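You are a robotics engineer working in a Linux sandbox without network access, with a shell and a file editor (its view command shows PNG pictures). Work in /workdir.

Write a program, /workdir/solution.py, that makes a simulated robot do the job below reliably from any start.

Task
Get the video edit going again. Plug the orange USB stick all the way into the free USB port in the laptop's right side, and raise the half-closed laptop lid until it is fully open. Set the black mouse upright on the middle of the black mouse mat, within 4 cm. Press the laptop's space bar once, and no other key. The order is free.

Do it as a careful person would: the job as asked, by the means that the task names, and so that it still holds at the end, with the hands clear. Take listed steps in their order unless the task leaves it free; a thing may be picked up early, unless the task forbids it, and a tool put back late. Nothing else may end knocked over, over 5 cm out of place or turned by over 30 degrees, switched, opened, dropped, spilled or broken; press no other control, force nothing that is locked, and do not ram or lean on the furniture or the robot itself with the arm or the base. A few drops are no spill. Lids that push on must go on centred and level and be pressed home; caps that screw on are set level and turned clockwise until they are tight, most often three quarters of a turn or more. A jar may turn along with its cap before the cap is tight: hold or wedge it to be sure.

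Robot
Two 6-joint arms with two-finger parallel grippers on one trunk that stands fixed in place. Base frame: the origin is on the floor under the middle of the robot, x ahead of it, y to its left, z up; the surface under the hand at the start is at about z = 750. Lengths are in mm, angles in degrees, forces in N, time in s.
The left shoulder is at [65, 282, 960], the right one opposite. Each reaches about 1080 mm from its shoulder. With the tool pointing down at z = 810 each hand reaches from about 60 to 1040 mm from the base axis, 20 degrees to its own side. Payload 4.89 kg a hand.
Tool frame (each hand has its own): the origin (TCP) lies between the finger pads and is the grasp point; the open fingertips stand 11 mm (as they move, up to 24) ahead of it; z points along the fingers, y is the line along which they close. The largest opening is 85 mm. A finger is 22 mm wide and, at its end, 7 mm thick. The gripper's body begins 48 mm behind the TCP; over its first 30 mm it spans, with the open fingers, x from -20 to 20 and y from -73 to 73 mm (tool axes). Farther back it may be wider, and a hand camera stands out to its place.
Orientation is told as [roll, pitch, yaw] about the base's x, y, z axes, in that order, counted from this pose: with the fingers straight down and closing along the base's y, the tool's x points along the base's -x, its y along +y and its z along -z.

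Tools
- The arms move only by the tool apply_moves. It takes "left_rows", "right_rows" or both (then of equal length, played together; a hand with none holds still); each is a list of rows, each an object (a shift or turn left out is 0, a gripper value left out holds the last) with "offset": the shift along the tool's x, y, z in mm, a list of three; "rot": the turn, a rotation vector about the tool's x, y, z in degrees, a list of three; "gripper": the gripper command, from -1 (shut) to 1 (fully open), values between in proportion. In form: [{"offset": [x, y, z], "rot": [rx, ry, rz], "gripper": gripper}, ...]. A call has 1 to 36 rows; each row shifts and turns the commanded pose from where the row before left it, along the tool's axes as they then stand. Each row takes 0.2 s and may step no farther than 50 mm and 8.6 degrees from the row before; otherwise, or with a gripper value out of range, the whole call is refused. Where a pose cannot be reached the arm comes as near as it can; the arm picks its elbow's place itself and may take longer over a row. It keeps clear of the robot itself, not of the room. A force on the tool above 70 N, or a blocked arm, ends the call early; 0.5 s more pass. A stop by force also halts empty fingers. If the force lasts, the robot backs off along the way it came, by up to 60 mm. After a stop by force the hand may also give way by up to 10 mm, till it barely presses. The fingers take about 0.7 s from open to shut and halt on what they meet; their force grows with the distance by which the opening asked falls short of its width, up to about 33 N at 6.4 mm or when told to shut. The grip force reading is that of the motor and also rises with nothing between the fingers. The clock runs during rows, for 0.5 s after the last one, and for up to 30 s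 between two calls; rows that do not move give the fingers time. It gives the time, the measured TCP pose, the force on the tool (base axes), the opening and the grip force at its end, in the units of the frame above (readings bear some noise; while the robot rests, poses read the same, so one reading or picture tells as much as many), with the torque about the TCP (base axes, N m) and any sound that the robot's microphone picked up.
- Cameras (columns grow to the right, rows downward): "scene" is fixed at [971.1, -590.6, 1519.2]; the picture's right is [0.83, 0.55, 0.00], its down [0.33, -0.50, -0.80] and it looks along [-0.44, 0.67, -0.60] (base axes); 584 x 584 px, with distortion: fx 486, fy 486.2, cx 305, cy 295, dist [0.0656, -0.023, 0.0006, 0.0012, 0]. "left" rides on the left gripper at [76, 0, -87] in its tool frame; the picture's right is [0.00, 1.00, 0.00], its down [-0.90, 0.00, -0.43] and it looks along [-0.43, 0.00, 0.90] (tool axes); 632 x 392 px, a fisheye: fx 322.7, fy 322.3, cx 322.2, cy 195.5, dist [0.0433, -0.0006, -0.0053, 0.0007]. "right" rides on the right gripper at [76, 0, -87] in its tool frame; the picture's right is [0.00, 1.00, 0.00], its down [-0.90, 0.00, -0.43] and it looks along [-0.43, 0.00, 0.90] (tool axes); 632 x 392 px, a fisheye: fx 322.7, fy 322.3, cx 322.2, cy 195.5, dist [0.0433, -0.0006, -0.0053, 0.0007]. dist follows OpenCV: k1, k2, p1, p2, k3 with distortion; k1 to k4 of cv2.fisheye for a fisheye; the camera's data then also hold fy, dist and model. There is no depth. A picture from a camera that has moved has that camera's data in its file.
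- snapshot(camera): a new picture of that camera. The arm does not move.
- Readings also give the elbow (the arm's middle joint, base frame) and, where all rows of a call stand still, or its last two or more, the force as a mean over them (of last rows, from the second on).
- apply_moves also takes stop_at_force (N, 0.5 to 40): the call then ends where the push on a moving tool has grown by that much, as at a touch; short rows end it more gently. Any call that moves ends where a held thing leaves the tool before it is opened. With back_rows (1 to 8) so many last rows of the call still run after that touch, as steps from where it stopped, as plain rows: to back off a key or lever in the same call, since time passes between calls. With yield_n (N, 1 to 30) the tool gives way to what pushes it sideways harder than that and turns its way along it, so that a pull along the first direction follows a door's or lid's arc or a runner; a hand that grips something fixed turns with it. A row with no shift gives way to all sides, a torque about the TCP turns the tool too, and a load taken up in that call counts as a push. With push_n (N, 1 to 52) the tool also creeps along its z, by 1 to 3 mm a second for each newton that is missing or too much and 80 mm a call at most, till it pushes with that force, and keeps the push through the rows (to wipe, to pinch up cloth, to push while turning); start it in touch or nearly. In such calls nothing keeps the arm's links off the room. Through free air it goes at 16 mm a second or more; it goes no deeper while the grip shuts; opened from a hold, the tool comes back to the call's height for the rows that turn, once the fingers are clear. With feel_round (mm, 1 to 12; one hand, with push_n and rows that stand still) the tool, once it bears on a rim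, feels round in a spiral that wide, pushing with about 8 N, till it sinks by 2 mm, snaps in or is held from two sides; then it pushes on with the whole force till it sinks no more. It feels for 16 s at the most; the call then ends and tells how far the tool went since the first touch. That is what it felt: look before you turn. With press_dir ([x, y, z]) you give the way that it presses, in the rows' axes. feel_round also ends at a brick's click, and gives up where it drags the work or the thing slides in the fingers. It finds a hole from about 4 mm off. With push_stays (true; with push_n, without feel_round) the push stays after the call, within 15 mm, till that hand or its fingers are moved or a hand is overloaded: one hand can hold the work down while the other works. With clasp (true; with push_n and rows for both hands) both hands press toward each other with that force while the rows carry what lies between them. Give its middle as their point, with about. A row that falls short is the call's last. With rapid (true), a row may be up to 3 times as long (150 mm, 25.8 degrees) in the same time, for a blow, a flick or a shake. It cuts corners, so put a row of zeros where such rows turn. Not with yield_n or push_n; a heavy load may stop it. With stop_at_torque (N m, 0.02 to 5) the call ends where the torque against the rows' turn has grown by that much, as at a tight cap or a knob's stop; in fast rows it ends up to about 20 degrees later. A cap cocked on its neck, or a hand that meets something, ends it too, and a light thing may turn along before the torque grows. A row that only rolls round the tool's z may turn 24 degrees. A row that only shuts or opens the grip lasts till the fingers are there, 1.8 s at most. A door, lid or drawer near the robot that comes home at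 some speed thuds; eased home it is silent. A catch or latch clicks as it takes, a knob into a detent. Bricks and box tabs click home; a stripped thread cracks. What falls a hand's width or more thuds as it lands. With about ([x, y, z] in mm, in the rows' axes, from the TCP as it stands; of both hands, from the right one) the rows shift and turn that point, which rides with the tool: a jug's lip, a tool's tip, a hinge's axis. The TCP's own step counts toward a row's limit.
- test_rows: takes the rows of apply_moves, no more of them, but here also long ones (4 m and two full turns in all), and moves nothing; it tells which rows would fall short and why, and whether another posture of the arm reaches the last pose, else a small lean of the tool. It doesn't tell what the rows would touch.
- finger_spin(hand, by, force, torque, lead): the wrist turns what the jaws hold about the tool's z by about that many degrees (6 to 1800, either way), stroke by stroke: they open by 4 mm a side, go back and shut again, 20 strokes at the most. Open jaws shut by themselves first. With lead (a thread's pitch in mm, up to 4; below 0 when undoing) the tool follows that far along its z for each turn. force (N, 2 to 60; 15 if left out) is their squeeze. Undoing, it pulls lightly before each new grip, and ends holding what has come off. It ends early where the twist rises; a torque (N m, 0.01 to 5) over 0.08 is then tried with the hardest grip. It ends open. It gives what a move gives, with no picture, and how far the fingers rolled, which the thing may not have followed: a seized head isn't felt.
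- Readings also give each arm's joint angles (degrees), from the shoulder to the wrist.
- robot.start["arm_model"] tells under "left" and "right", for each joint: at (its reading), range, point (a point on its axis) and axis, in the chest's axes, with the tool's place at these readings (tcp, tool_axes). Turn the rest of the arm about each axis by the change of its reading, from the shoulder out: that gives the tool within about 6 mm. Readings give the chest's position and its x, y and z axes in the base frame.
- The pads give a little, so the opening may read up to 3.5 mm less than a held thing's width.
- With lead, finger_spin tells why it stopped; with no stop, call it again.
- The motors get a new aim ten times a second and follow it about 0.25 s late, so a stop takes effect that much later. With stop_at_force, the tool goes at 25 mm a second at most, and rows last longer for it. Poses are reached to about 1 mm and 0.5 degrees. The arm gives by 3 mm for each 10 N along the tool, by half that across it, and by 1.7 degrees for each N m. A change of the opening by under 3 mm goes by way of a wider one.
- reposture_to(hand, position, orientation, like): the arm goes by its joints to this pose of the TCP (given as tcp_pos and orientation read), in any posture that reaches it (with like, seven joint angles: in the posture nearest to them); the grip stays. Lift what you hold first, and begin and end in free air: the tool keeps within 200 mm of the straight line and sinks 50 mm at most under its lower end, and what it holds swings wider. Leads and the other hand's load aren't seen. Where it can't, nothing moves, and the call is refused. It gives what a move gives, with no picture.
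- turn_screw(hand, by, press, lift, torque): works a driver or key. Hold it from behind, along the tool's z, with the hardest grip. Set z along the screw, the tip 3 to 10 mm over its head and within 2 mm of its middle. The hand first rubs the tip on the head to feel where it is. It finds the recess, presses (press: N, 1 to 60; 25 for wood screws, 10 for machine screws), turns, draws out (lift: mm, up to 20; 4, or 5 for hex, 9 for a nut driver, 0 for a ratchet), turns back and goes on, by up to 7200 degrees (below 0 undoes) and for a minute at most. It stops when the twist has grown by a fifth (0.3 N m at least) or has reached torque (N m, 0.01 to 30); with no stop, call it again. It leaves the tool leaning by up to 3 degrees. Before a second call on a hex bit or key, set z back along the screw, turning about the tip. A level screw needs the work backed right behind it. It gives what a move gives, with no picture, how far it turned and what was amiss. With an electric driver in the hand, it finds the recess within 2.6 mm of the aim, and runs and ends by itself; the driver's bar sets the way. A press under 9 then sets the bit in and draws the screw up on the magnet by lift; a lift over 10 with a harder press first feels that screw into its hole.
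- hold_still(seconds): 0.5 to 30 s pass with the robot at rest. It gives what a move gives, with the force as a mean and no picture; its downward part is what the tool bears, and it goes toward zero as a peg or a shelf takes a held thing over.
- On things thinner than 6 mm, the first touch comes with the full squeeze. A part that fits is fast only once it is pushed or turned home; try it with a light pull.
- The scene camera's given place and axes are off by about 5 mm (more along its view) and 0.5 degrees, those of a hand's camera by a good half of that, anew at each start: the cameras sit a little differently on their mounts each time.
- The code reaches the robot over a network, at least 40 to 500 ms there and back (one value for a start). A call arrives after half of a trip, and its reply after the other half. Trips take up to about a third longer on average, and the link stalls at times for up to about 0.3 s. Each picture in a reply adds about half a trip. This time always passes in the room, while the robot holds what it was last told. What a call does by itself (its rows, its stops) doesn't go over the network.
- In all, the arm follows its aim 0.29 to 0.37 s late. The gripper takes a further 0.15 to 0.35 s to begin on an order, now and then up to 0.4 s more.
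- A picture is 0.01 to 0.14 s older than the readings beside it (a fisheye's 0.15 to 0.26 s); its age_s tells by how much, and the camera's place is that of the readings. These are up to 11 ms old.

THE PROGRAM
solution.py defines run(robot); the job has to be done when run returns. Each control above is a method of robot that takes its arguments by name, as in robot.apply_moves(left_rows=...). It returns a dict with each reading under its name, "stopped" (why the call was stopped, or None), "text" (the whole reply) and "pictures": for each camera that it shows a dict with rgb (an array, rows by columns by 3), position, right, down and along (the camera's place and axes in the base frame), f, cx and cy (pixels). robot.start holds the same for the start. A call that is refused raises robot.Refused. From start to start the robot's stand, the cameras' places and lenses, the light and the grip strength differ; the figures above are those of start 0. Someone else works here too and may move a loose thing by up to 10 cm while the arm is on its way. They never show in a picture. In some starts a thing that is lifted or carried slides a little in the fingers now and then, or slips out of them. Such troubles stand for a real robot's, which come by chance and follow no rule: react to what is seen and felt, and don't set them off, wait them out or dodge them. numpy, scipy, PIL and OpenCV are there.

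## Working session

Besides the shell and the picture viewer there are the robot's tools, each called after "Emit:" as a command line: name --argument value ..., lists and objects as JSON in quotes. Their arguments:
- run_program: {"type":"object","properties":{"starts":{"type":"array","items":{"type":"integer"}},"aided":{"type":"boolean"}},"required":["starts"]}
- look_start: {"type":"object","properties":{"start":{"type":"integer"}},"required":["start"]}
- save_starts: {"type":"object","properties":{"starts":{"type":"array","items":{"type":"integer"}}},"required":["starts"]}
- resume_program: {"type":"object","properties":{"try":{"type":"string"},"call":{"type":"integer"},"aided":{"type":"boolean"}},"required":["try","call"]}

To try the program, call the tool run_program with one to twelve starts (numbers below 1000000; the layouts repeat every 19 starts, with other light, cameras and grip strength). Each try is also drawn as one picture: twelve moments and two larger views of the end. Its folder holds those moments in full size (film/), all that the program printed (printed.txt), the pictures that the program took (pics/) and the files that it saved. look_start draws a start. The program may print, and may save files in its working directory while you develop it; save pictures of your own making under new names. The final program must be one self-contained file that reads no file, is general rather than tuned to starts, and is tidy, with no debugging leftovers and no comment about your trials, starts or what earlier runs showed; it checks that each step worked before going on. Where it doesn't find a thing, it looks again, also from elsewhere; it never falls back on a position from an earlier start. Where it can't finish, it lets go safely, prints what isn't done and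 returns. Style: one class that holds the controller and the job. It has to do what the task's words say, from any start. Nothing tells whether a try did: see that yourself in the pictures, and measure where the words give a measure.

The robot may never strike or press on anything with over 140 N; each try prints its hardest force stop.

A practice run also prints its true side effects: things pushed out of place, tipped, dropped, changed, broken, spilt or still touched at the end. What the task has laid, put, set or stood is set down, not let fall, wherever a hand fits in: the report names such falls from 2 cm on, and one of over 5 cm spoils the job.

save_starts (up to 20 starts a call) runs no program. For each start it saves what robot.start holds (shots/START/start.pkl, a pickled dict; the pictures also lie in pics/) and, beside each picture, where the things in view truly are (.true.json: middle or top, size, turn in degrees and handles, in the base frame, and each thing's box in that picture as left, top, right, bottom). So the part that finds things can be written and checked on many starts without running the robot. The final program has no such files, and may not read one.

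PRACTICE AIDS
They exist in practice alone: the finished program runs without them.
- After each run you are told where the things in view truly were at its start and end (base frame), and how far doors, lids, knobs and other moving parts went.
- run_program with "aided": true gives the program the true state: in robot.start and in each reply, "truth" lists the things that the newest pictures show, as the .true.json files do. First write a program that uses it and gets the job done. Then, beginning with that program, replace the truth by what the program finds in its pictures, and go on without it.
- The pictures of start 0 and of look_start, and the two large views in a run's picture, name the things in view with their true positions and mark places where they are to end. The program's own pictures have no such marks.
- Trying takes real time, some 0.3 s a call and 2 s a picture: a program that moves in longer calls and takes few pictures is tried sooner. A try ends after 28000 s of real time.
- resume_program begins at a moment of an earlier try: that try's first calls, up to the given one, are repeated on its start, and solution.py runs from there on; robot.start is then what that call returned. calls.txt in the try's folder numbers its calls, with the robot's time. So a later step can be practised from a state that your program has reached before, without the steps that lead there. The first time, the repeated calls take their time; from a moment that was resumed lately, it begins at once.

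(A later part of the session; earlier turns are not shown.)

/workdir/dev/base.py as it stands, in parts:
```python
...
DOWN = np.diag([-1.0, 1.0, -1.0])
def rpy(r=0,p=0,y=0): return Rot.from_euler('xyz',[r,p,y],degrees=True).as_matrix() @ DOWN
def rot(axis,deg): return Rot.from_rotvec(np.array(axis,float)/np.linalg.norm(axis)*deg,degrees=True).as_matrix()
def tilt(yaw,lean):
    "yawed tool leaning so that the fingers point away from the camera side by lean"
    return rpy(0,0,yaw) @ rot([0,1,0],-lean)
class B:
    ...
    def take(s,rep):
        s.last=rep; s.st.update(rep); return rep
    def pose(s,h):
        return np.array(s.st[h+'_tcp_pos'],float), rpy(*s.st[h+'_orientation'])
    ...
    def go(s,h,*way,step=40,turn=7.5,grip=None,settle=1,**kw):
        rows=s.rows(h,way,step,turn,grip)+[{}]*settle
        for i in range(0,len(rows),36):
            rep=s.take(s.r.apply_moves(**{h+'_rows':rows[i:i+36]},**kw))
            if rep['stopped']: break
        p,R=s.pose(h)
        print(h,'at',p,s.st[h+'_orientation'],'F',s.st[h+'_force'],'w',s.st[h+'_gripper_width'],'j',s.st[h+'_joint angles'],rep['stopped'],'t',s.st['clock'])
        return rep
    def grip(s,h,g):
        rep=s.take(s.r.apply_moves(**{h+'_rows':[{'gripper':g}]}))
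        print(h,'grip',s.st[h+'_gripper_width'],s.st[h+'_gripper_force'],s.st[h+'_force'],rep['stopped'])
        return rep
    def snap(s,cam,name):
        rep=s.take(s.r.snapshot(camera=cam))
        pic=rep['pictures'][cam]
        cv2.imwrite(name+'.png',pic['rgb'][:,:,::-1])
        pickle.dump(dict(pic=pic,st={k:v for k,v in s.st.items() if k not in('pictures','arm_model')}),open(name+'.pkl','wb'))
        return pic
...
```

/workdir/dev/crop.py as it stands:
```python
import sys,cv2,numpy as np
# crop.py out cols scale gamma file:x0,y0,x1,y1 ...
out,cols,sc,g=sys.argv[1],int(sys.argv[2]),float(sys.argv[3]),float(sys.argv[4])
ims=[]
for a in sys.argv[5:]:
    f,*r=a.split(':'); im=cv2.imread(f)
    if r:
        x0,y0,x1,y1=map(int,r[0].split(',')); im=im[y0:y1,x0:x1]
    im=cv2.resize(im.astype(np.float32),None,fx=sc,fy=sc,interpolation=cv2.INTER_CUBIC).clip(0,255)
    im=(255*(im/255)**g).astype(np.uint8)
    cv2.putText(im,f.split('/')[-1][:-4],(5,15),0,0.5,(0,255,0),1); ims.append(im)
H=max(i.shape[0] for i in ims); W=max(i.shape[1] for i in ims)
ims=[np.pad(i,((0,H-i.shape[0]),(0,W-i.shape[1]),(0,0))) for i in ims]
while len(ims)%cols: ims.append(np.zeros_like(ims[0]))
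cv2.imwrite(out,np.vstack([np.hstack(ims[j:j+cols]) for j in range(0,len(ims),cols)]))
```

View /tmp/v.png

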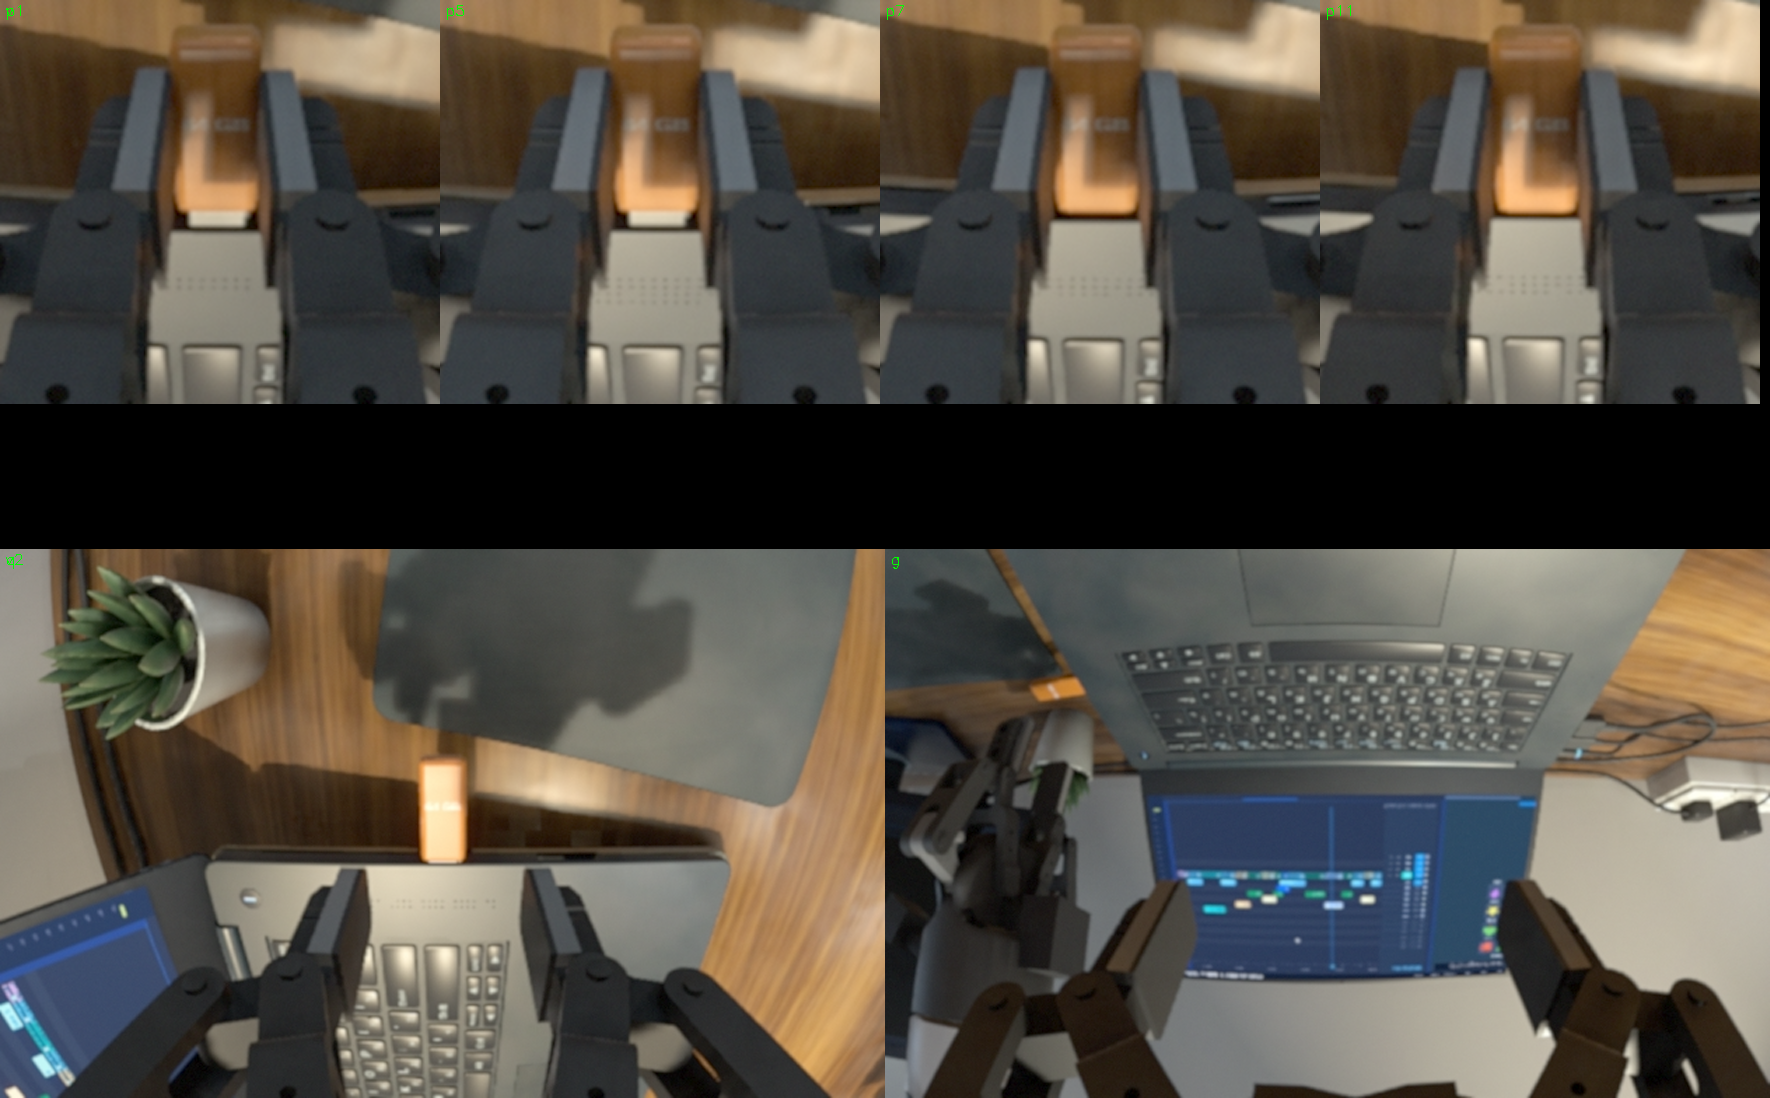

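```bash
cd /workdir; cat > dev/e7.py <<'E'
np.set_printoptions(suppress=True,precision=2)
def T(rep,n): return [(t['centre'],t.get('yaw'),t.get('tilt'),t.get('now')) for t in rep['truth'] if n in t['name']]
def extra(r): print('   >>',[l[:90] for l in r['text'].split('\n') if not l.startswith(('left','right_','chest','clock','right joints'))], r['right_ft_torque'])
def run(robot):
    b=B(robot)
    p,R=b.pose('right')
    def to(q,Q,n=None,still=1):
        nonlocal p,R
        b.st['right_tcp_pos']=p; b.st['right_orientation']=Rot.from_matrix(R@DOWN).as_euler('xyz',degrees=True)
        rows=b.rows('right',[(q,Q)])+[{}]*still
        r=b.take(robot.apply_moves(right_rows=rows)); p,R=np.array(q,float),Q
        m,M=b.pose('right')
        print(q,'err',m-p,Rot.from_matrix(M@R.T).as_rotvec(degrees=True),r['right_joint angles'])
    Q=rot([0,1,0],-12)@tilt(90,0)
    to([700,-20,950],Q); to([780,-20,950],Q)
    to([780,-20,950],Q,still=5)
    for i in range(1,5): to([780,-20+5*i,950],Q)
    for i in range(1,5): to([780+0.5*i,0,950],Q)
    for i in range(1,5): to([782,0,950+0.5*i],Q)
    for i in range(1,5): to([782,0,952-0.5*i],Q)
    for i in range(3):
        to([782,-30,950],Q); to([782,0,950],Q)
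    to([485,-200,950],tilt(0,0)); b.snap('right','m0')
    to([485,-200,850],tilt(0,0)); b.snap('right','m1')
    to([485,-200,850],tilt(90,30)); b.snap('right','m2')
    to([485,-200,850],tilt(0,0)); to([485,-200,850],tilt(-90,30)); b.snap('right','m3')
    to([480,-200,850],tilt(0,0))
    to([480,-200,772],tilt(0,0)); b.snap('right','m4')
    b.grip('right',-1); b.snap('right','m5');  print(T(b.last,'mouse'))
    to([480,-200,792],tilt(0,0)); b.snap('right','m6'); print(T(b.last,'mouse'))
    to([746,-99,792],tilt(0,0))
    r=b.go('right',([746,-99,765],None),step=2,stop_at_force=3); extra(r)
    b.grip('right',1); b.go('right',([746,-99,880],None)); b.snap('right','m7'); print(T(b.last,'mouse'))
E
cat dev/base.py dev/e7.py > solution.py
```

```text
(no output)
```

Emit:
run_program --starts '[0]' --aided true

```text
start 0: the program crashed; ended at 54 s after 39 calls; force stops 0; side effects: mouse is still touched; picture: runs/008_start0/film.png
truly, at the start (base frame, mm): usb stick middle [587.0, -50.0, 754.0], turned 90.0 degrees; laptop lid middle [827.0, 250.0, 850.0], turned to 30.0 degrees (shut 0.0, open 108.0); computer mouse middle [485.0, -200.0, 761.0], turned -90.0 degrees; mouse mat top [751.0, -99.0, 753.0], turned -99.0 degrees; mouse battery cover middle [461.0, -200.0, 775.0], turned -90.0 degrees; main mouse button middle [515.0, -186.0, 775.0], slid to -0.0 (shut 0.0, open 1.0); scroll wheel middle [517.0, -200.0, 775.0], turned to -0.0 degrees (shut 0.0, open 360.0)
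truly, at the end (base frame, mm): usb stick middle [587.0, -50.0, 754.0], turned 90.0 degrees; laptop lid middle [827.0, 250.0, 850.0], turned to 30.0 degrees (shut 0.0, open 108.0); computer mouse middle [485.0, -200.0, 761.0], turned -90.0 degrees; mouse mat top [751.0, -99.0, 753.0], turned -99.0 degrees; space bar middle [808.0, 257.0, 788.0], slid to -0.0 (shut 0.0, open 1.0); mouse battery cover middle [461.0, -200.0, 775.0], turned -90.0 degrees; scroll wheel middle [517.0, -200.0, 775.0], turned to -0.0 degrees (shut 0.0, open 360.0); main mouse button middle [515.0, -186.0, 775.0], slid to -0.0 (shut 0.0, open 1.0); menu mouse button middle [515.0, -215.0, 774.0], slid to -0.0 (shut 0.0, open 1.0); mouse mat middle [751.0, -99.0, 751.0], turned -99.0 degrees; coffee flask middle [600.0, -470.0, 837.0], turned -90.0 degrees; flask lid middle [600.0, -470.0, 922.0], turned -90.0 degrees; coaster middle [400.0, -550.0, 753.0], turned -90.0 degrees; mug middle [400.0, -550.0, 803.0], turned 110.0 degrees
truly, parts that move: laptop lid turns from 0 (shut) to 108 (open) degrees: 30 at the start, 30 to 30 on the way, 30 at the end; main mouse button slides from 0 (shut) to 1 (open) mm: -0 at the start, -0 to -0 on the way, -0 at the end; scroll wheel turns from 0 (shut) to 360 (open) degrees: -0 at the start, -0 to -0 on the way, -0 at the end; right arrow key slides from 0 (shut) to 1 (open) mm: -0 at the start, -0 to -0 on the way, -0 at the end; end key slides from 0 (shut) to 1 (open) mm: -0 at the start, -0 to -0 on the way, -0 at the end; second shift key slides from 0 (shut) to 1 (open) mm: -0 at the start, -0 to -0 on the way, -0 at the end; menu mouse button slides from 0 (shut) to 1 (open) mm: -0 at the start, -0 to -0 on the way, -0 at the end; touchpad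 slides from 0 (shut) to 1 (open) mm: -0 at the start, -0 to -0 on the way, -0 at the end
.1  0. ] [22.3, 45.3, 0.0, 58.1, 114.4, 94.5, -68.2]
[782, 0, 952.0] err [ 0.6  0.2 -1.3] [-0.   0.1  0. ] [22.3, 45.3, 0.0, 58.1, 114.4, 94.5, -68.2]
[782, 0, 951.5] err [ 0.  -0.4 -0.1] [-0.   0.1  0. ] [22.2, 45.1, 0.0, 58.2, 114.4, 94.5, -68.2]
[782, 0, 951.0] err [ 0.  -0.3  0.3] [-0.   0.1  0. ] [22.2, 45.2, 0.0, 58.2, 114.4, 94.5, -68.2]
[782, 0, 950.5] err [ 0.7  0.1 -0.2] [-0.   0.1  0. ] [22.3, 45.3, 0.0, 58.0, 114.4, 94.5, -68.2]
[782, 0, 950.0] err [ 0.7 -0.   0.3] [-0.   0.1  0. ] [22.3, 45.3, 0.0, 58.0, 114.4, 94.5, -68.2]
[782, -30, 950] err [0.9 0.8 0.6] [-0.   0.1  0. ] [20.2, 43.0, 0.0, 62.1, 116.4, 94.0, -70.2]
[782, 0, 950] err [1.1 1.4 0.1] [-0.   0.1  0. ] [22.3, 45.5, 0.0, 57.8, 114.3, 94.5, -68.1]
[782, -30, 950] err [-0.5  2.   0.4] [-0.   0.1  0. ] [20.3, 42.9, 0.0, 62.4, 116.5, 94.1, -70.1]
[782, 0, 950] err [-0.3  1.  -2.4] [-0.   0.1  0. ] [22.3, 45.4, 0.0, 58.4, 114.8, 94.5, -68.1]
[782, -30, 950] err [-0.3  1.6 -1.4] [-0.   0.1  0. ] [20.3, 43.0, 0.0, 62.5, 116.7, 94.0, -70.1]
[782, 0, 950] err [-1.6  1.2 -0.3] [-0.   0.1  0. ] [22.4, 45.2, 0.0, 58.4, 114.6, 94.5, -68.0]
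[485, -200, 950] err [0.2 0.  1.5] [-0.1 -0.2  0.1] [11.1, 2.3, 0.0, 117.0, 119.4, 90.1, 11.0]
[485, -200, 850] err [-0.7  0.2  2.6] [-0.1 -0.   0.1] [11.2, 11.7, 0.0, 124.2, 135.9, 90.1, 11.1]
[485, -200, 850] err [-1.2  0.6  0. ] [-0.2  -0.17 -0.2 ] [-4.7, 10.7, 0.0, 132.5, 140.8, 60.2, -95.1]
[485, -200, 850] err [ 0.1 -0.9 -0.3] [-0.2 -0.1  0.1] [11.1, 12.1, 0.0, 124.4, 136.5, 90.2, 11.0]
[485, -200, 850] err [ 0.8 -0.3  0.8] [-0.1  -0.17 -0.1 ] [24.5, 20.8, 0.0, 113.6, 120.9, 117.2, 117.9]
[480, -200, 850] err [-0.7  0.9  0.2] [0.  0.  0.1] [11.4, 11.5, 0.0, 125.0, 136.5, 90.0, 11.3]
[480, -200, 772] err [ 2.1  0.  -0.4] [0. 0. 0.] [11.2, 22.3, 0.0, 127.8, 150.0, 90.0, 11.1]
right grip 65.5 33.0 [-0.7, -1.3, 2.9] None
Traceback (most recent call last):
  File "solution.py", line 76, in run
    b.grip('right',-1); b.snap('right','m5');  print(T(b.last,'mouse'))
                                                     ~^^^^^^^^^^^^^^^^
  File "solution.py", line 49, in T
    def T(rep,n): return [(t['centre'],t.get('yaw'),t.get('tilt'),t.get('now')) for t in rep['truth'] if n in t['name']]
                           ~^^^^^^^^^^
KeyError: 'centre'
```

```bash
cd /workdir/runs/008_start0; head -14 printed.txt | cut -c1-110; python3 ../../dev/crop.py /tmp/v.png 3 1.4 0.6 {m0,m1,m2,m3,m4,m5}.png:120,30,520,392
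```

```text
[700, -20, 950] err [ 0.6 -0.2 -1.8] [-0.   0.1  0.1] [23.3, 34.1, 0.0, 77.7, 122.7, 94.7, -67.3]
[780, -20, 950] err [ 1.   0.2 -2.9] [-0.   0.2  0. ] [20.9, 43.7, 0.0, 61.5, 116.2, 94.2, -69.5]
[780, -20, 950] err [ 1.   0.4 -3.1] [-0.   0.1  0. ] [20.9, 43.7, 0.0, 61.6, 116.4, 94.2, -69.5]
[780, -15, 950] err [ 0.5 -0.4 -2.1] [-0.   0.1  0. ] [21.3, 43.9, 0.0, 61.0, 116.0, 94.3, -69.2]
[780, -10, 950] err [ 0.4  0.8 -2.2] [-0.   0.1  0. ] [21.7, 44.4, 0.0, 60.1, 115.6, 94.4, -68.8]
[780, -5, 950] err [-0.1 -0.1 -2.1] [-0.   0.1  0. ] [22.0, 44.6, 0.0, 59.7, 115.3, 94.4, -68.5]
[780, 0, 950] err [-0.5 -0.8 -0.3] [-0.   0.1  0. ] [22.3, 44.9, 0.0, 59.0, 114.9, 94.5, -68.2]
[780.5, 0, 950] err [-1.  -0.8 -0.1] [-0.   0.1  0. ] [22.3, 44.9, 0.0, 59.0, 114.9, 94.5, -68.2]
[781.0, 0, 950] err [-0.6 -0.  -0.3] [-0.   0.1  0. ] [22.3, 45.0, 0.0, 58.7, 114.8, 94.5, -68.2]
[781.5, 0, 950] err [-0.3  0.4 -0.5] [-0.   0.1  0. ] [22.3, 45.2, 0.0, 58.4, 114.6, 94.5, -68.1]
[782.0, 0, 950] err [ 0.7  0.4 -0.2] [-0.   0.1  0. ] [22.2, 45.3, 0.0, 58.1, 114.5, 94.5, -68.2]
[782, 0, 950.5] err [ 0.7  0.4 -0.8] [-0.   0.1  0. ] [22.2, 45.3, 0.0, 58.1, 114.5, 94.5, -68.2]
[782, 0, 951.0] err [ 0.6  0.2 -0.2] [-0.   0.1  0. ] [22.3, 45.3, 0.0, 58.1, 114.4, 94.5, -68.2]
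[782, 0, 951.5] err [ 0.6  0.2 -0.8] [-0.   0.1  0. ] [22.3, 45.3, 0.0, 58.1, 114.4, 94.5, -68.2]
```

View /tmp/v.png

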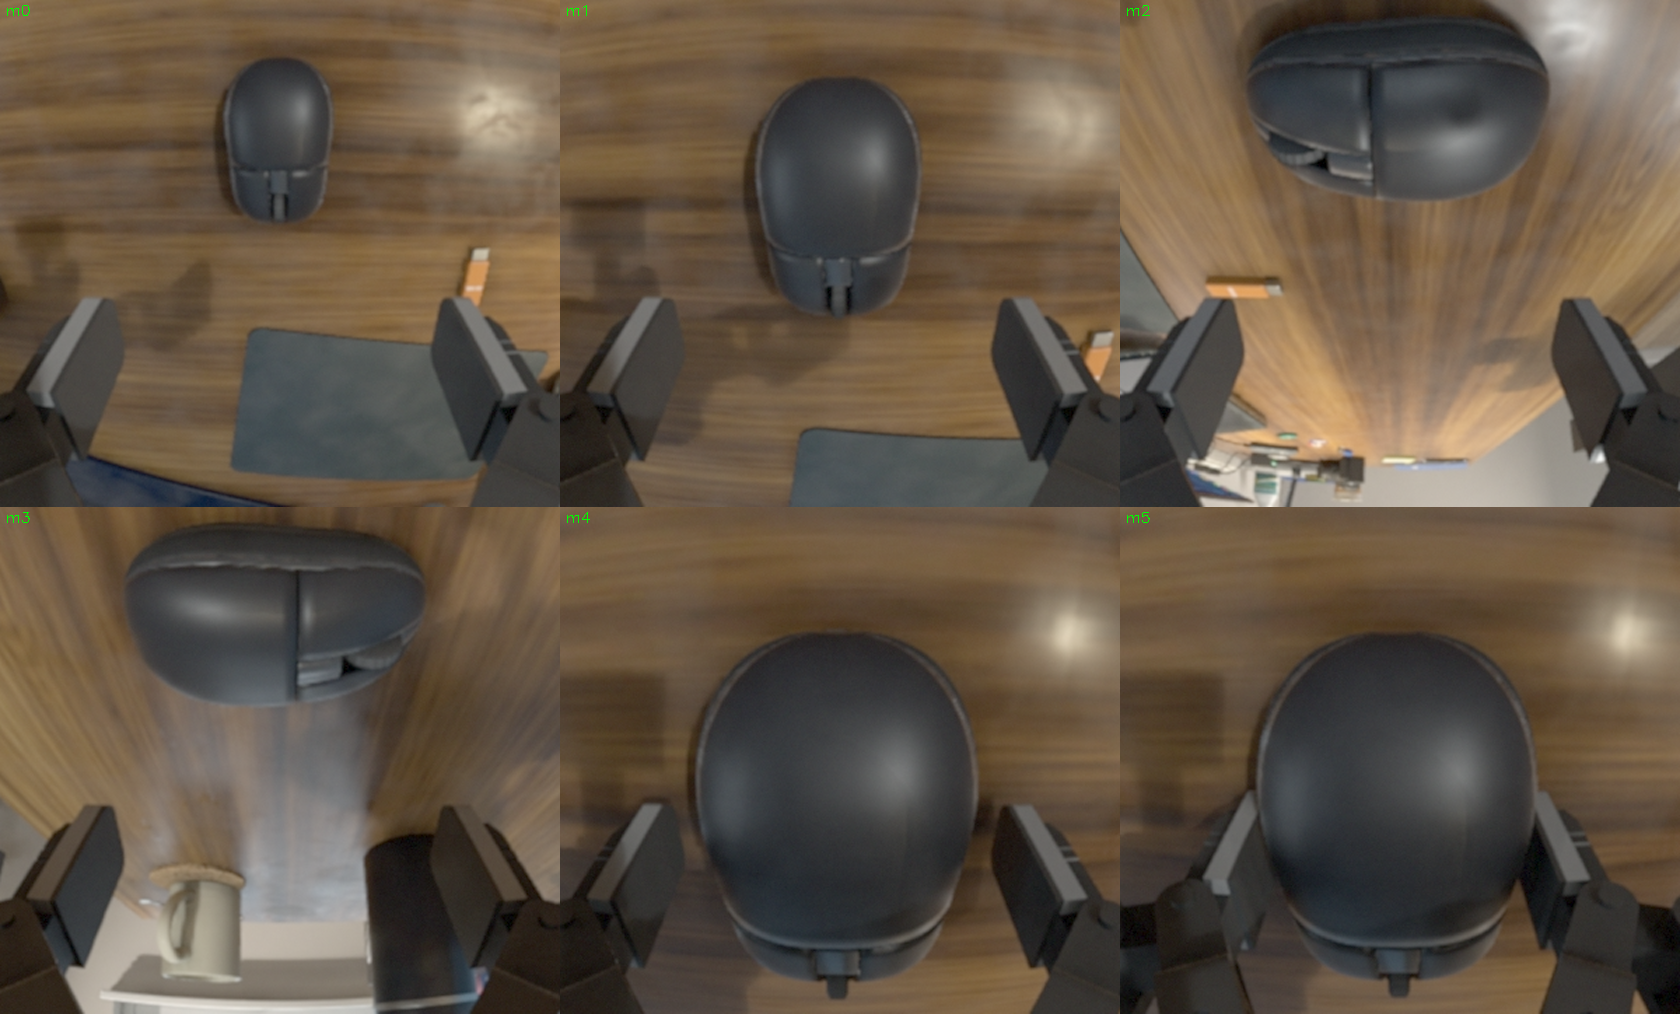

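```bash
cd /workdir; cat > dev/a1.py <<'E'
np.set_printoptions(suppress=True,precision=2)
class A(B):
    def __init__(s,robot):
        super().__init__(robot); s.T={}; s.note(robot.start)
        s.aim={h:rpy(*s.st[h+'_orientation']) for h in('left','right')}
    def note(s,rep):
        for t in rep.get('truth') or []: s.T[t['name']]=t
    def take(s,rep):
        super().take(rep); s.note(rep)
        x=[l[:100] for l in rep['text'].split('\n') if not l.startswith(('left','right_','chest','clock','right joints','taken'))]
        if x: print('   >>',s.st['clock'],x)
        return rep
    def pose(s,h): return np.array(s.st[h+'_tcp_pos'],float), s.aim[h]
    def meas(s,h): return B.pose(s,h)
    def go(s,h,*way,step=40,turn=7.5,grip=None,settle=1,**kw):
        rows=s.rows(h,way,step,turn,grip)+[{}]*settle
        for i in range(0,len(rows),36):
            rep=s.take(s.r.apply_moves(**{h+'_rows':rows[i:i+36]},**kw))
            if rep['stopped']: break
        if way[-1][1] is not None: s.aim[h]=way[-1][1]
        if rep['stopped']: s.aim[h]=s.meas(h)[1]
        return rep
    def exact(s,h,p,R,tol=0.6):
        for i in range(4):
            s.go(h,(p,R))
            if np.linalg.norm(s.pose(h)[0]-p)<tol: break
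    def c(s,n): return np.array(s.T[n]['centre'])
    def inhand(s,n,tag):
        s.snap('right',tag)
        p,R=s.meas('right'); t=s.T[n]
        print(tag,s.st['clock'],n,'in hand',R.T@(s.c(n)-p),'world',t['centre'],t['yaw'],t['tilt'],'w',s.st['right_gripper_width'])
def run(robot):
    b=A(robot)
    b.go('left',([560,220,1050],tilt(0,25))); b.snap('left','L0')
    piv=np.array(b.T['laptop lid']['pivot']); O=piv-[926,250,809]
    b.go('left',(O+[610,250,930],tilt(0,30))); b.snap('left','L1')
    R=tilt(0,60)
    def tcp(a,r=215):
        a=np.radians(a); return piv+r*np.array([-np.cos(a),0,np.sin(a)])-R@np.array([-11,0,24.])
    b.go('left',(O+[620,250,870],R),grip=-1); b.snap('left','L2')
    b.go('left',(tcp(10),R))
    b.go('left',*[(tcp(a),R) for a in range(14,116,4)],step=20)
    b.go('left',*[(tcp(a),R) for a in np.arange(114.5,128,0.5)],settle=0,stop_at_force=2.5)
    p,_=b.pose('left'); t=p+R@[-11,0,24]-piv; print('lid stop at',np.degrees(np.arctan2(t[2],-t[0])),b.st['left_force'])
    b.go('left',(p+[-50,0,30],R),(O+[760,250,940],tilt(0,0)),grip=1); b.snap('left','L3')
    print('lid',b.T['laptop lid']['now'],b.T['laptop lid']['pivot'])
    b.go('left',(O+[700,250,950],tilt(0,45))); b.snap('left','L4')
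    b.go('left',(O+[810,257,860],tilt(0,10))); b.snap('left','L5')
    n=np.array([-np.sin(np.radians(12)),0,np.cos(np.radians(12))])
    R=tilt(0,40); key=b.c('space bar')+n; tip=R@np.array([11,0,24.])
    b.go('left',(key+n*20-tip,R),grip=-1,settle=4); b.exact('left',key+n*6-tip,R)
    b.go('left',(key-n*4-tip,R),step=1,stop_at_force=2.0,settle=0)
    b.go('left',(key+n*30-tip,R))
    R=rot([0,1,0],-12)@tilt(0,0); rest=O+[750,365,777]
    b.go('left',(rest+n*50,R),(rest+n*32,R))
    b.go('left',(rest+n*18,R),step=1,stop_at_force=3,settle=0); print('deck',b.pose('left')[0]-n*24)
    b.take(robot.apply_moves(left_rows=[{}]*3,push_n=15,push_stays=True)); print('hold',b.st['left_force'])
    b.go('right',([560,-130,1100],tilt(0,0))); b.snap('right','R0')
    b.go('right',(O+[720,-40,950],tilt(90,10)),(O+[815,40,850],rot([0,1,0],-12)@tilt(90,40))); b.snap('right','R1')
    b.go('right',(O+[820,55,815],rot([0,1,0],-12)@tilt(90,40))); b.snap('right','R2')
    b.go('right',(O+[815,60,830],rot([0,1,0],-12)@tilt(90,0))); b.snap('right','R3')
    port=O+[826.3,71.5,787.6]
    for k in range(3):
        for j in range(3):
            c=b.c('usb stick'); yaw=b.T['usb stick']['yaw']+90; R=tilt((yaw+90)%360-90-0.01,0)
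            p,Q=b.pose('right')
            b.go('right',([p[0],p[1]-20*(j==0),max(p[2],850)],Q),(c+R[:,0]*7+[0,0,80],R),grip=0); b.snap('right','S%d%d'%(k,j))
            print('stick',b.T['usb stick'])
            if np.linalg.norm(b.c('usb stick')-c)<3: break
        g=c+R[:,0]*7; g[2]=775.2
        b.exact('right',g+[0,0,12],R); b.snap('right','T%d'%k); print('stick',b.c('usb stick'))
        b.go('right',(g,R),step=4,stop_at_force=4); b.grip('right',-1)
        b.inhand('usb stick','G%d'%k)
        if b.st['right_gripper_width']<12: b.grip('right',0); continue
        b.go('right',(g+[0,0,18],R)); b.inhand('usb stick','H%d'%k)
        if b.st['right_gripper_width']<12: b.grip('right',0); continue
        R=rot([0,1,0],-12)@tilt(90,0); tip=np.array([-32.5,0,21.2])
        b.go('right',(O+[730,-20,793],tilt(90,0)),(port+[0,-25,0]-R@tip,R)); b.inhand('usb stick','I%d'%k)
        if b.st['right_gripper_width']<12: b.grip('right',0); continue
        b.exact('right',port+[0,-4,0]-R@tip,R); b.inhand('usb stick','J%d'%k)
        if b.st['right_gripper_width']<12: b.grip('right',0); continue
        r=b.go('right',(port+[0,14,0]-R@tip,R),step=1,stop_at_force=6,settle=0); p,Q=b.meas('right'); print('tip-port',p+Q@tip-port,b.st['right_force'])
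        if (p+Q@tip-port)[1]<3:
            b.take(robot.apply_moves(right_rows=[{}]*3,push_n=10,press_dir=[-1,0,0],feel_round=3)); p,Q=b.meas('right'); print('felt',p+Q@tip-port,b.st['right_force'],b.st['right_orientation'])
        b.take(robot.apply_moves(right_rows=[{'offset':[-1,0,0]}]*14,stop_at_force=20)); p,Q=b.meas('right'); print('pushed',p+Q@tip-port,b.st['right_force'],b.st['right_orientation'])
        b.aim['right']=Q; b.inhand('usb stick','K%d'%k)
        b.grip('right',0); p,R=b.pose('right'); b.go('right',(p-R[:,2]*50,R)); b.snap('right','Q'); print(b.c('usb stick')-O,b.T['laptop lid']['pivot']-O)
        break
    p,R=b.pose('left'); b.go('left',(p+n*60,R),([520,330,1000],tilt(0,0)))
    for k in range(3):
        for j in range(3):
            c=b.c('computer mouse'); R=tilt(b.T['computer mouse']['yaw']+90,0); p,Q=b.pose('right')
            b.go('right',([p[0]-30,p[1]-30,900],Q),([c[0],c[1],900],R),grip=1); b.snap('right','M%d%d'%(k,j)); print('mouse',b.T['computer mouse'])
            if np.linalg.norm(b.c('computer mouse')-c)<3: break
        g=c+R[:,0]*5; g[2]=773
        b.exact('right',g+[0,0,40],R,1.5); b.snap('right','N%d'%k)
        b.go('right',(g,R),step=10,stop_at_force=5); b.grip('right',-1); b.inhand('computer mouse','O%d'%k)
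        if b.st['right_gripper_width']<50: b.grip('right',1); continue
        m=np.array(b.T['mouse mat'].get('top') or b.T['mouse mat']['centre']); m[2]=791
        b.go('right',(g+[0,0,18],R),(m+R[:,0]*5,R)); b.inhand('computer mouse','P%d'%k)
        if b.st['right_gripper_width']<50: b.grip('right',1); continue
        b.go('right',(m+R[:,0]*5-[0,0,25],R),step=2,stop_at_force=3,settle=0); b.grip('right',1)
        b.go('right',(m+[-30,0,150],R)); b.snap('right','Z'); print('mouse',b.T['computer mouse'])
        break
E
cat dev/base.py dev/a1.py > solution.py
```

```text
(no output)
```

Emit:
run_program --starts '[1,2,3]' --aided true

```text
start 1: the program ran to its end; ended at 133 s after 77 calls; force stops 0; side effects: none; picture: runs/009_start1/film.png
truly, at the start (base frame, mm): usb stick middle [537.0, -100.0, 754.0], turned 90.0 degrees; laptop lid middle [777.0, 200.0, 850.0], turned to 30.0 degrees (shut 0.0, open 108.0); computer mouse middle [435.0, -250.0, 761.0], turned -90.0 degrees; mouse mat top [701.0, -149.0, 753.0], turned -99.0 degrees; flask lid middle [550.0, -520.0, 922.0], turned -90.0 degrees; main mouse button middle [465.0, -236.0, 775.0], slid to -0.0 (shut 0.0, open 1.0); scroll wheel middle [467.0, -250.0, 775.0], turned to -0.0 degrees (shut 0.0, open 360.0); menu mouse button middle [465.0, -265.0, 774.0], slid to -0.0 (shut 0.0, open 1.0); mouse battery cover middle [411.0, -250.0, 775.0], turned -90.0 degrees; monitor screen middle [863.0, -381.0, 970.0], turned to -0.1 degrees (shut 0.0, open 20.0); coffee flask middle [550.0, -520.0, 837.0], turned -90.0 degrees
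truly, at the end (base frame, mm): usb stick middle [777.0, 5.0, 789.0], turned 0.0 degrees; laptop lid middle [942.0, 200.0, 893.0], turned to 135.0 degrees (shut 0.0, open 108.0); computer mouse middle [702.0, -149.0, 764.0], turned -90.0 degrees; mouse mat top [701.0, -149.0, 753.0], turned -99.0 degrees; space bar middle [759.0, 207.0, 788.0], slid to -0.0 (shut 0.0, open 1.0); mouse battery cover middle [678.0, -149.0, 778.0], turned -90.0 degrees; main mouse button middle [731.0, -135.0, 778.0], slid to -0.0 (shut 0.0, open 1.0); scroll wheel middle [734.0, -149.0, 778.0], turned to -0.0 degrees (shut 0.0, open 360.0); menu mouse button middle [731.0, -164.0, 777.0], slid to -0.0 (shut 0.0, open 1.0); mouse mat middle [701.0, -149.0, 751.0], turned -99.0 degrees; right arrow key middle [754.0, 70.0, 787.0], slid to -0.0 (shut 0.0, open 1.0); end key middle [763.0, 70.0, 789.0], slid to -0.0 (shut 0.0, open 1.0); potted succulent middle [892.0, -65.0, 803.0], turned -90.0 degrees; down arrow key middle [755.0, 89.0, 787.0], slid to -0.0 (shut 0.0, open 1.0); laptop power button middle [858.0, 39.0, 809.0], slid to -0.0 (shut 0.0, open 1.0); up arrow key middle [763.0, 89.0, 789.0], slid to -0.0 (shut 0.0, open 1.0)
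truly, parts that move: laptop lid turns from 0 (shut) to 108 (open) degrees: 30 at the start, 30 to 135 on the way, 135 at the end; main mouse button slides from 0 (shut) to 1 (open) mm: -0 at the start, -0 to -0 on the way, -0 at the end; scroll wheel turns from 0 (shut) to 360 (open) degrees: -0 at the start, -0 to -0 on the way, -0 at the end; menu mouse button slides from 0 (shut) to 1 (open) mm: -0 at the start, -0 to -0 on the way, -0 at the end; monitor screen turns from 0 (shut) to 20 (open) degrees: -0.1 at the start, -0.1 to -0.1 on the way, -0.1 at the end; touchpad slides from 0 (shut) to 1 (open) mm: -0 at the start, -0 to -0 on the way, -0 at the end; space bar slides from 0 (shut) to 1 (open) mm: -0 at the start, -0 to 1.3 on the way, -0 at the end; alt key slides from 0 (shut) to 1 (open) mm: -0 at the start, -0 to -0 on the way, -0 at the end
 12 (left hand): the force on the tool changed by as much as was asked; the commanded ']
deck [699.79 315.4  777.12]
hold [-8.0, 0.0, 16.0]
stick {'name': 'usb stick', 'centre': [537.0, -100.0, 754.0], 'size': [17.0, 8.0, 51.0], 'yaw': 90.0, 'tilt': 90, 'foot_top_z': [750.0, 758.0]}
stick [487. -78. 754.]
right grip 0.0 20.5 [-0.1, 0.3, 0.7] None
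G0 65.4 usb stick in hand [-55.44 -22.3   20.3 ] world [487.0, -78.0, 754.0] 92.0 90 w 0.0
right grip 42.7 0.1 [0.0, 0.5, -0.8] None
stick {'name': 'usb stick', 'centre': [487.0, -78.0, 754.0], 'size': [17.0, 8.0, 51.0], 'yaw': 92.0, 'tilt': 90, 'foot_top_z': [750.0, 758.0]}
stick [487. -78. 754.]
right grip 16.9 37.0 [-0.3, -0.3, 0.0] None
G1 76.1 usb stick in hand [-6.72  0.16 21.07] world [487.0, -78.0, 754.0] 92.0 90 w 16.9
H1 77.5 usb stick in hand [-6.31  0.07 20.57] world [487.0, -78.0, 772.0] 92.0 90 w 16.9
I1 82.1 usb stick in hand [-6.43 -0.21 21.24] world [778.0, -31.0, 788.0] 0.0 90 w 17.0
J1 84.8 usb stick in hand [-6.32  0.65 20.95] world [776.0, -9.0, 788.0] 0.0 90 w 17.0
   >> 87.7 ['stopped in row 9 (right hand): the force on the tool changed by as much as was asked; the commanded ']
tip-port [ 1.33  0.55 -0.18] [0.2, -0.9, -1.0]
   >> 101.4 ['the right tool went since the first touch: [0.0, 8.8, 1.3]', 'stopped in row 3 (right hand): it sank and bears again, or is held from two sides; the commanded pos']
felt [ 1.02  7.95 -0.87] [0.6, 0.3, -1.0] [-9.9, 3.2, 89.5]
   >> 104.3 ['heard: snap', 'stopped in row 11 (right hand): the force on the tool changed by as much as was asked; the commanded']
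pushed [ 0.86  9.6  -0.84] [0.8, -1.9, 0.6] [-9.7, 3.5, 89.1]
K1 104.3 usb stick in hand [-6.31 -0.35 20.61] world [777.0, 5.0, 789.0] 0.0 87 w 17.0
right grip 42.8 0.0 [0.2, 0.1, -0.1] None
[827.  55. 789.] [927. 250. 808.]
mouse {'name': 'computer mouse', 'centre': [435.0, -250.0, 761.0], 'size': [67.0, 110.0, 22.0], 'yaw': -90.0, 'tilt': 0, 'foot_top_z': [750.0, 772.0]}
right grip 66.6 36.9 [0.1, 0.6, 1.2] None
O0 123.4 computer mouse in hand [-5.72 -0.68 11.49] world [435.0, -249.0, 762.0] -90.0 2 w 66.6
P0 126.5 computer mouse in hand [-5.12 -0.17 11.19] world [699.0, -148.0, 780.0] -90.0 2 w 66.6
   >> 129.4 ['stopped in row 11 (right hand): the force on the tool changed by as much as was asked; the commanded']
right grip 85.4 0.1 [-0.3, 0.9, -0.4] None
mouse {'name': 'computer mouse', 'centre': [702.0, -149.0, 764.0], 'size': [67.0, 110.0, 22.0], 'yaw': -90.0, 'tilt': 0, 'foot_top_z': [753.0, 775.0]}

start 2: the program ran to its end; ended at 117 s after 66 calls; force stops 0; side effects: none; picture: runs/009_start2/film.png
truly, at the start (base frame, mm): usb stick middle [537.0, -50.0, 754.0], turned 90.0 degrees; laptop lid middle [777.0, 250.0, 850.0], turned to 30.0 degrees (shut 0.0, open 108.0); computer mouse middle [435.0, -200.0, 761.0], turned -90.0 degrees; mouse mat top [701.0, -99.0, 753.0], turned -99.0 degrees; mouse battery cover middle [411.0, -200.0, 775.0], turned -90.0 degrees; main mouse button middle [465.0, -186.0, 775.0], slid to -0.0 (shut 0.0, open 1.0); scroll wheel middle [467.0, -200.0, 775.0], turned to -0.0 degrees (shut 0.0, open 360.0); menu mouse button middle [465.0, -215.0, 774.0], slid to -0.0 (shut 0.0, open 1.0); flask lid middle [550.0, -470.0, 922.0], turned -90.0 degrees
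truly, at the end (base frame, mm): usb stick middle [776.0, 56.0, 788.0], turned 0.0 degrees; laptop lid middle [942.0, 251.0, 893.0], turned to 135.0 degrees (shut 0.0, open 108.0); computer mouse middle [701.0, -99.0, 764.0], turned -90.0 degrees; mouse mat top [701.0, -99.0, 753.0], turned -98.0 degrees; space bar middle [759.0, 258.0, 788.0], slid to -0.0 (shut 0.0, open 1.0); mouse battery cover middle [677.0, -99.0, 778.0], turned -90.0 degrees; main mouse button middle [730.0, -85.0, 778.0], slid to -0.0 (shut 0.0, open 1.0); scroll wheel middle [733.0, -99.0, 778.0], turned to -0.0 degrees (shut 0.0, open 360.0); menu mouse button middle [731.0, -114.0, 777.0], slid to -0.0 (shut 0.0, open 1.0); mouse mat middle [701.0, -99.0, 751.0], turned -98.0 degrees; right arrow key middle [754.0, 121.0, 787.0], slid to -0.0 (shut 0.0, open 1.0); potted succulent middle [892.0, -14.0, 803.0], turned -90.0 degrees; end key middle [763.0, 121.0, 789.0], slid to -0.0 (shut 0.0, open 1.0); touchpad middle [700.0, 251.0, 776.0], slid to -0.0 (shut 0.0, open 1.0); down arrow key middle [755.0, 140.0, 787.0], slid to -0.0 (shut 0.0, open 1.0); laptop power button middle [858.0, 90.0, 809.0], slid to -0.0 (shut 0.0, open 1.0)
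truly, parts that move: laptop lid turns from 0 (shut) to 108 (open) degrees: 30 at the start, 30 to 135 on the way, 135 at the end; main mouse button slides from 0 (shut) to 1 (open) mm: -0 at the start, -0 to -0 on the way, -0 at the end; scroll wheel turns from 0 (shut) to 360 (open) degrees: -0 at the start, -0 to -0 on the way, -0 at the end; menu mouse button slides from 0 (shut) to 1 (open) mm: -0 at the start, -0 to -0 on the way, -0 at the end; touchpad slides from 0 (shut) to 1 (open) mm: -0 at the start, -0 to -0 on the way, -0 at the end; space bar slides from 0 (shut) to 1 (open) mm: -0 at the start, -0 to 1.3 on the way, -0 at the end; control key slides from 0 (shut) to 1 (open) mm: -0 at the start, -0 to -0 on the way, -0 at the end; second alt key slides from 0 (shut) to 1 (open) mm: -0 at the start, -0 to -0 on the way, -0 at the end
'stopped in row 23 (left hand): the force on the tool changed by as much as was asked; the commanded ']
lid stop at 124.49433938313875 [-0.4, 0.3, 0.2]
lid 135.0 [876.0, 250.0, 809.0]
   >> 33.3 ['heard: click', 'stopped in row 10 (left hand): the force on the tool changed by as much as was asked; the commanded ']
   >> 39.1 ['stopped in row 10 (left hand): the force on the tool changed by as much as was asked; the commanded ']
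deck [700.69 364.6  777.22]
hold [-6.3, 1.2, 15.2]
stick {'name': 'usb stick', 'centre': [537.0, -50.0, 754.0], 'size': [17.0, 8.0, 51.0], 'yaw': 90.0, 'tilt': 90, 'foot_top_z': [750.0, 758.0]}
stick [537. -50. 754.]
right grip 16.6 37.0 [0.7, 0.1, 1.5] None
G0 60.4 usb stick in hand [-6.28  0.26 21.88] world [537.0, -50.0, 754.0] 90.0 90 w 16.6
H0 61.8 usb stick in hand [-6.07 -0.14 21.38] world [538.0, -50.0, 772.0] 90.0 90 w 16.6
I0 65.9 usb stick in hand [-5.62 -0.53 22.64] world [776.0, 19.0, 786.0] 0.0 90 w 16.6
J0 69.6 usb stick in hand [-5.92  0.47 22.53] world [776.0, 41.0, 786.0] 0.0 90 w 16.6
   >> 71.8 ['stopped in row 7 (right hand): the force on the tool changed by as much as was asked; the commanded ']
tip-port [-0.06  0.47  0.48] [0.4, -0.1, 0.9]
   >> 87.9 ['the right tool went since the first touch: [-1.6, 6.6, 0.7]', 'stopped in row 3 (right hand): it sank and bears again, or is held from two sides; the commanded pos']
felt [-0.82  9.27  0.19] [1.5, 1.2, -2.7] [-12.1, 2.1, 89.4]
   >> 90.8 ['heard: snap', 'stopped in row 12 (right hand): the force on the tool changed by as much as was asked; the commanded']
pushed [ 0.05 10.88  0.12] [1.9, -0.3, -1.1] [-12.3, 2.8, 89.2]
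K0 90.8 usb stick in hand [-6.13  0.2  22.19] world [776.0, 56.0, 788.0] 0.0 88 w 16.6
right grip 42.8 0.1 [0.2, -0.9, -0.8] None
[826.  56. 788.] [926. 251. 808.]
mouse {'name': 'computer mouse', 'centre': [435.0, -200.0, 761.0], 'size': [67.0, 110.0, 22.0], 'yaw': -90.0, 'tilt': 0, 'foot_top_z': [750.0, 772.0]}
right grip 66.0 37.1 [0.4, -0.1, 4.0] None
O0 107.4 computer mouse in hand [-6.06  0.12 11.17] world [435.0, -199.0, 762.0] -90.0 1 w 66.0
P0 110.4 computer mouse in hand [-5.56 -0.66 11.46] world [701.0, -98.0, 779.0] -90.0 2 w 66.0
   >> 113.2 ['stopped in row 10 (right hand): the force on the tool changed by as much as was asked; the commanded']
right grip 85.3 0.1 [-0.5, -0.5, -0.6] None
mouse {'name': 'computer mouse', 'centre': [701.0, -99.0, 764.0], 'size': [67.0, 110.0, 22.0], 'yaw': -90.0, 'tilt': 0, 'foot_top_z': [753.0, 775.0]}

start 3: the program ran to its end; ended at 132 s after 71 calls; force stops 0; side effects: none; picture: runs/009_start3/film.png
truly, at the start (base frame, mm): usb stick middle [587.0, -50.0, 754.0], turned 90.0 degrees; laptop lid middle [827.0, 250.0, 850.0], turned to 30.0 degrees (shut 0.0, open 108.0); computer mouse middle [485.0, -200.0, 761.0], turned -90.0 degrees; mouse mat top [751.0, -99.0, 753.0], turned -99.0 degrees
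truly, at the end (base frame, mm): usb stick middle [827.0, 56.0, 788.0], turned 0.0 degrees; laptop lid middle [993.0, 251.0, 893.0], turned to 135.0 degrees (shut 0.0, open 108.0); computer mouse middle [750.0, -99.0, 764.0], turned -90.0 degrees; mouse mat top [751.0, -99.0, 753.0], turned -99.0 degrees; space bar middle [810.0, 258.0, 788.0], slid to -0.0 (shut 0.0, open 1.0); mouse battery cover middle [726.0, -99.0, 778.0], turned -90.0 degrees; main mouse button middle [780.0, -85.0, 778.0], slid to -0.0 (shut 0.0, open 1.0); scroll wheel middle [782.0, -99.0, 778.0], turned to -0.0 degrees (shut 0.0, open 360.0); menu mouse button middle [780.0, -114.0, 777.0], slid to -0.0 (shut 0.0, open 1.0); mouse mat middle [751.0, -99.0, 751.0], turned -99.0 degrees; right arrow key middle [806.0, 121.0, 787.0], slid to -0.0 (shut 0.0, open 1.0); potted succulent middle [942.0, -15.0, 803.0], turned -90.0 degrees; end key middle [814.0, 121.0, 789.0], slid to -0.0 (shut 0.0, open 1.0); down arrow key middle [806.0, 139.0, 787.0], slid to -0.0 (shut 0.0, open 1.0); laptop power button middle [909.0, 90.0, 810.0], slid to -0.0 (shut 0.0, open 1.0); up arrow key middle [814.0, 139.0, 789.0], slid to -0.0 (shut 0.0, open 1.0)
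truly, parts that move: laptop lid turns from 0 (shut) to 108 (open) degrees: 30 at the start, 30 to 135 on the way, 135 at the end; touchpad slides from 0 (shut) to 1 (open) mm: -0 at the start, -0 to -0 on the way, -0 at the end; right arrow key slides from 0 (shut) to 1 (open) mm: -0 at the start, -0 to -0 on the way, -0 at the end; end key slides from 0 (shut) to 1 (open) mm: -0 at the start, -0 to -0 on the way, -0 at the end; second shift key slides from 0 (shut) to 1 (open) mm: -0 at the start, -0 to -0 on the way, -0 at the end; space bar slides from 0 (shut) to 1 (open) mm: -0 at the start, -0 to 1.3 on the way, -0 at the end; second alt key slides from 0 (shut) to 1 (open) mm: -0 at the start, -0 to -0 on the way, -0 at the end; second control key slides from 0 (shut) to 1 (open) mm: -0 at the start, -0 to -0 on the way, -0 at the end
d in row 23 (left hand): the force on the tool changed by as much as was asked; the commanded ']
lid stop at 124.49568787504131 [0.7, -0.5, 0.5]
lid 135.0 [926.0, 250.0, 809.0]
   >> 40.5 ['heard: click, click', 'stopped in row 11 (left hand): the force on the tool changed by as much as was asked; the commanded ']
   >> 46.5 ['stopped in row 10 (left hand): the force on the tool changed by as much as was asked; the commanded ']
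deck [749.99 364.6  777.02]
hold [-8.0, 0.2, 15.1]
stick {'name': 'usb stick', 'centre': [587.0, -50.0, 754.0], 'size': [17.0, 8.0, 51.0], 'yaw': 90.0, 'tilt': 90, 'foot_top_z': [750.0, 758.0]}
stick [587. -50. 754.]
right grip 16.9 41.8 [-0.6, -1.4, 2.4] None
G0 70.9 usb stick in hand [-7.78 -0.31 21.27] world [587.0, -49.0, 754.0] 90.0 90 w 16.9
H0 72.5 usb stick in hand [-7.57 -0.01 20.87] world [586.0, -50.0, 772.0] 90.0 90 w 16.9
I0 76.9 usb stick in hand [-7.68 -0.11 21.43] world [827.0, 21.0, 787.0] 0.0 90 w 16.9
J0 82.6 usb stick in hand [-7.78 -0.02 20.9 ] world [826.0, 43.0, 787.0] 0.0 90 w 16.9
   >> 85.7 ['stopped in row 10 (right hand): the force on the tool changed by as much as was asked; the commanded']
tip-port [ 0.54  1.7  -0.33] [2.0, 0.3, 0.6]
   >> 100.9 ['the right tool went since the first touch: [0.1, 6.1, 0.4]', 'heard: snap', 'stopped in row 3 (right hand): it sank and bears again, or is held from two sides; the commanded pos']
felt [ 0.59  7.98 -0.66] [2.0, -0.9, -0.6] [-11.1, 1.7, 88.9]
   >> 103.7 ['stopped in row 10 (right hand): the force on the tool changed by as much as was asked; the commanded']
pushed [ 1.25  9.11 -0.58] [1.8, -0.7, 1.1] [-11.0, 1.9, 88.9]
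K0 103.7 usb stick in hand [-7.87  0.05 21.03] world [827.0, 56.0, 788.0] -1.0 88 w 16.9
right grip 42.9 0.1 [0.2, -0.4, 0.4] None
[827.  56. 788.] [927. 251. 809.]
mouse {'name': 'computer mouse', 'centre': [485.0, -200.0, 761.0], 'size': [67.0, 110.0, 22.0], 'yaw': -90.0, 'tilt': 0, 'foot_top_z': [750.0, 772.0]}
right grip 65.0 41.2 [0.3, 0.4, 3.3] None
O0 121.8 computer mouse in hand [-4.07 -0.33 12.68] world [485.0, -200.0, 761.0] -90.0 0 w 65.0
P0 125.0 computer mouse in hand [-4.04  0.15 12.39] world [749.0, -100.0, 777.0] -90.0 1 w 64.8
   >> 128.0 ['stopped in row 9 (right hand): the force on the tool changed by as much as was asked; the commanded ']
right grip 85.2 0.0 [1.3, 0.8, 0.2] None
mouse {'name': 'computer mouse', 'centre': [750.0, -99.0, 764.0], 'size': [67.0, 110.0, 22.0], 'yaw': -90.0, 'tilt': 0, 'foot_top_z': [753.0, 775.0]}
```

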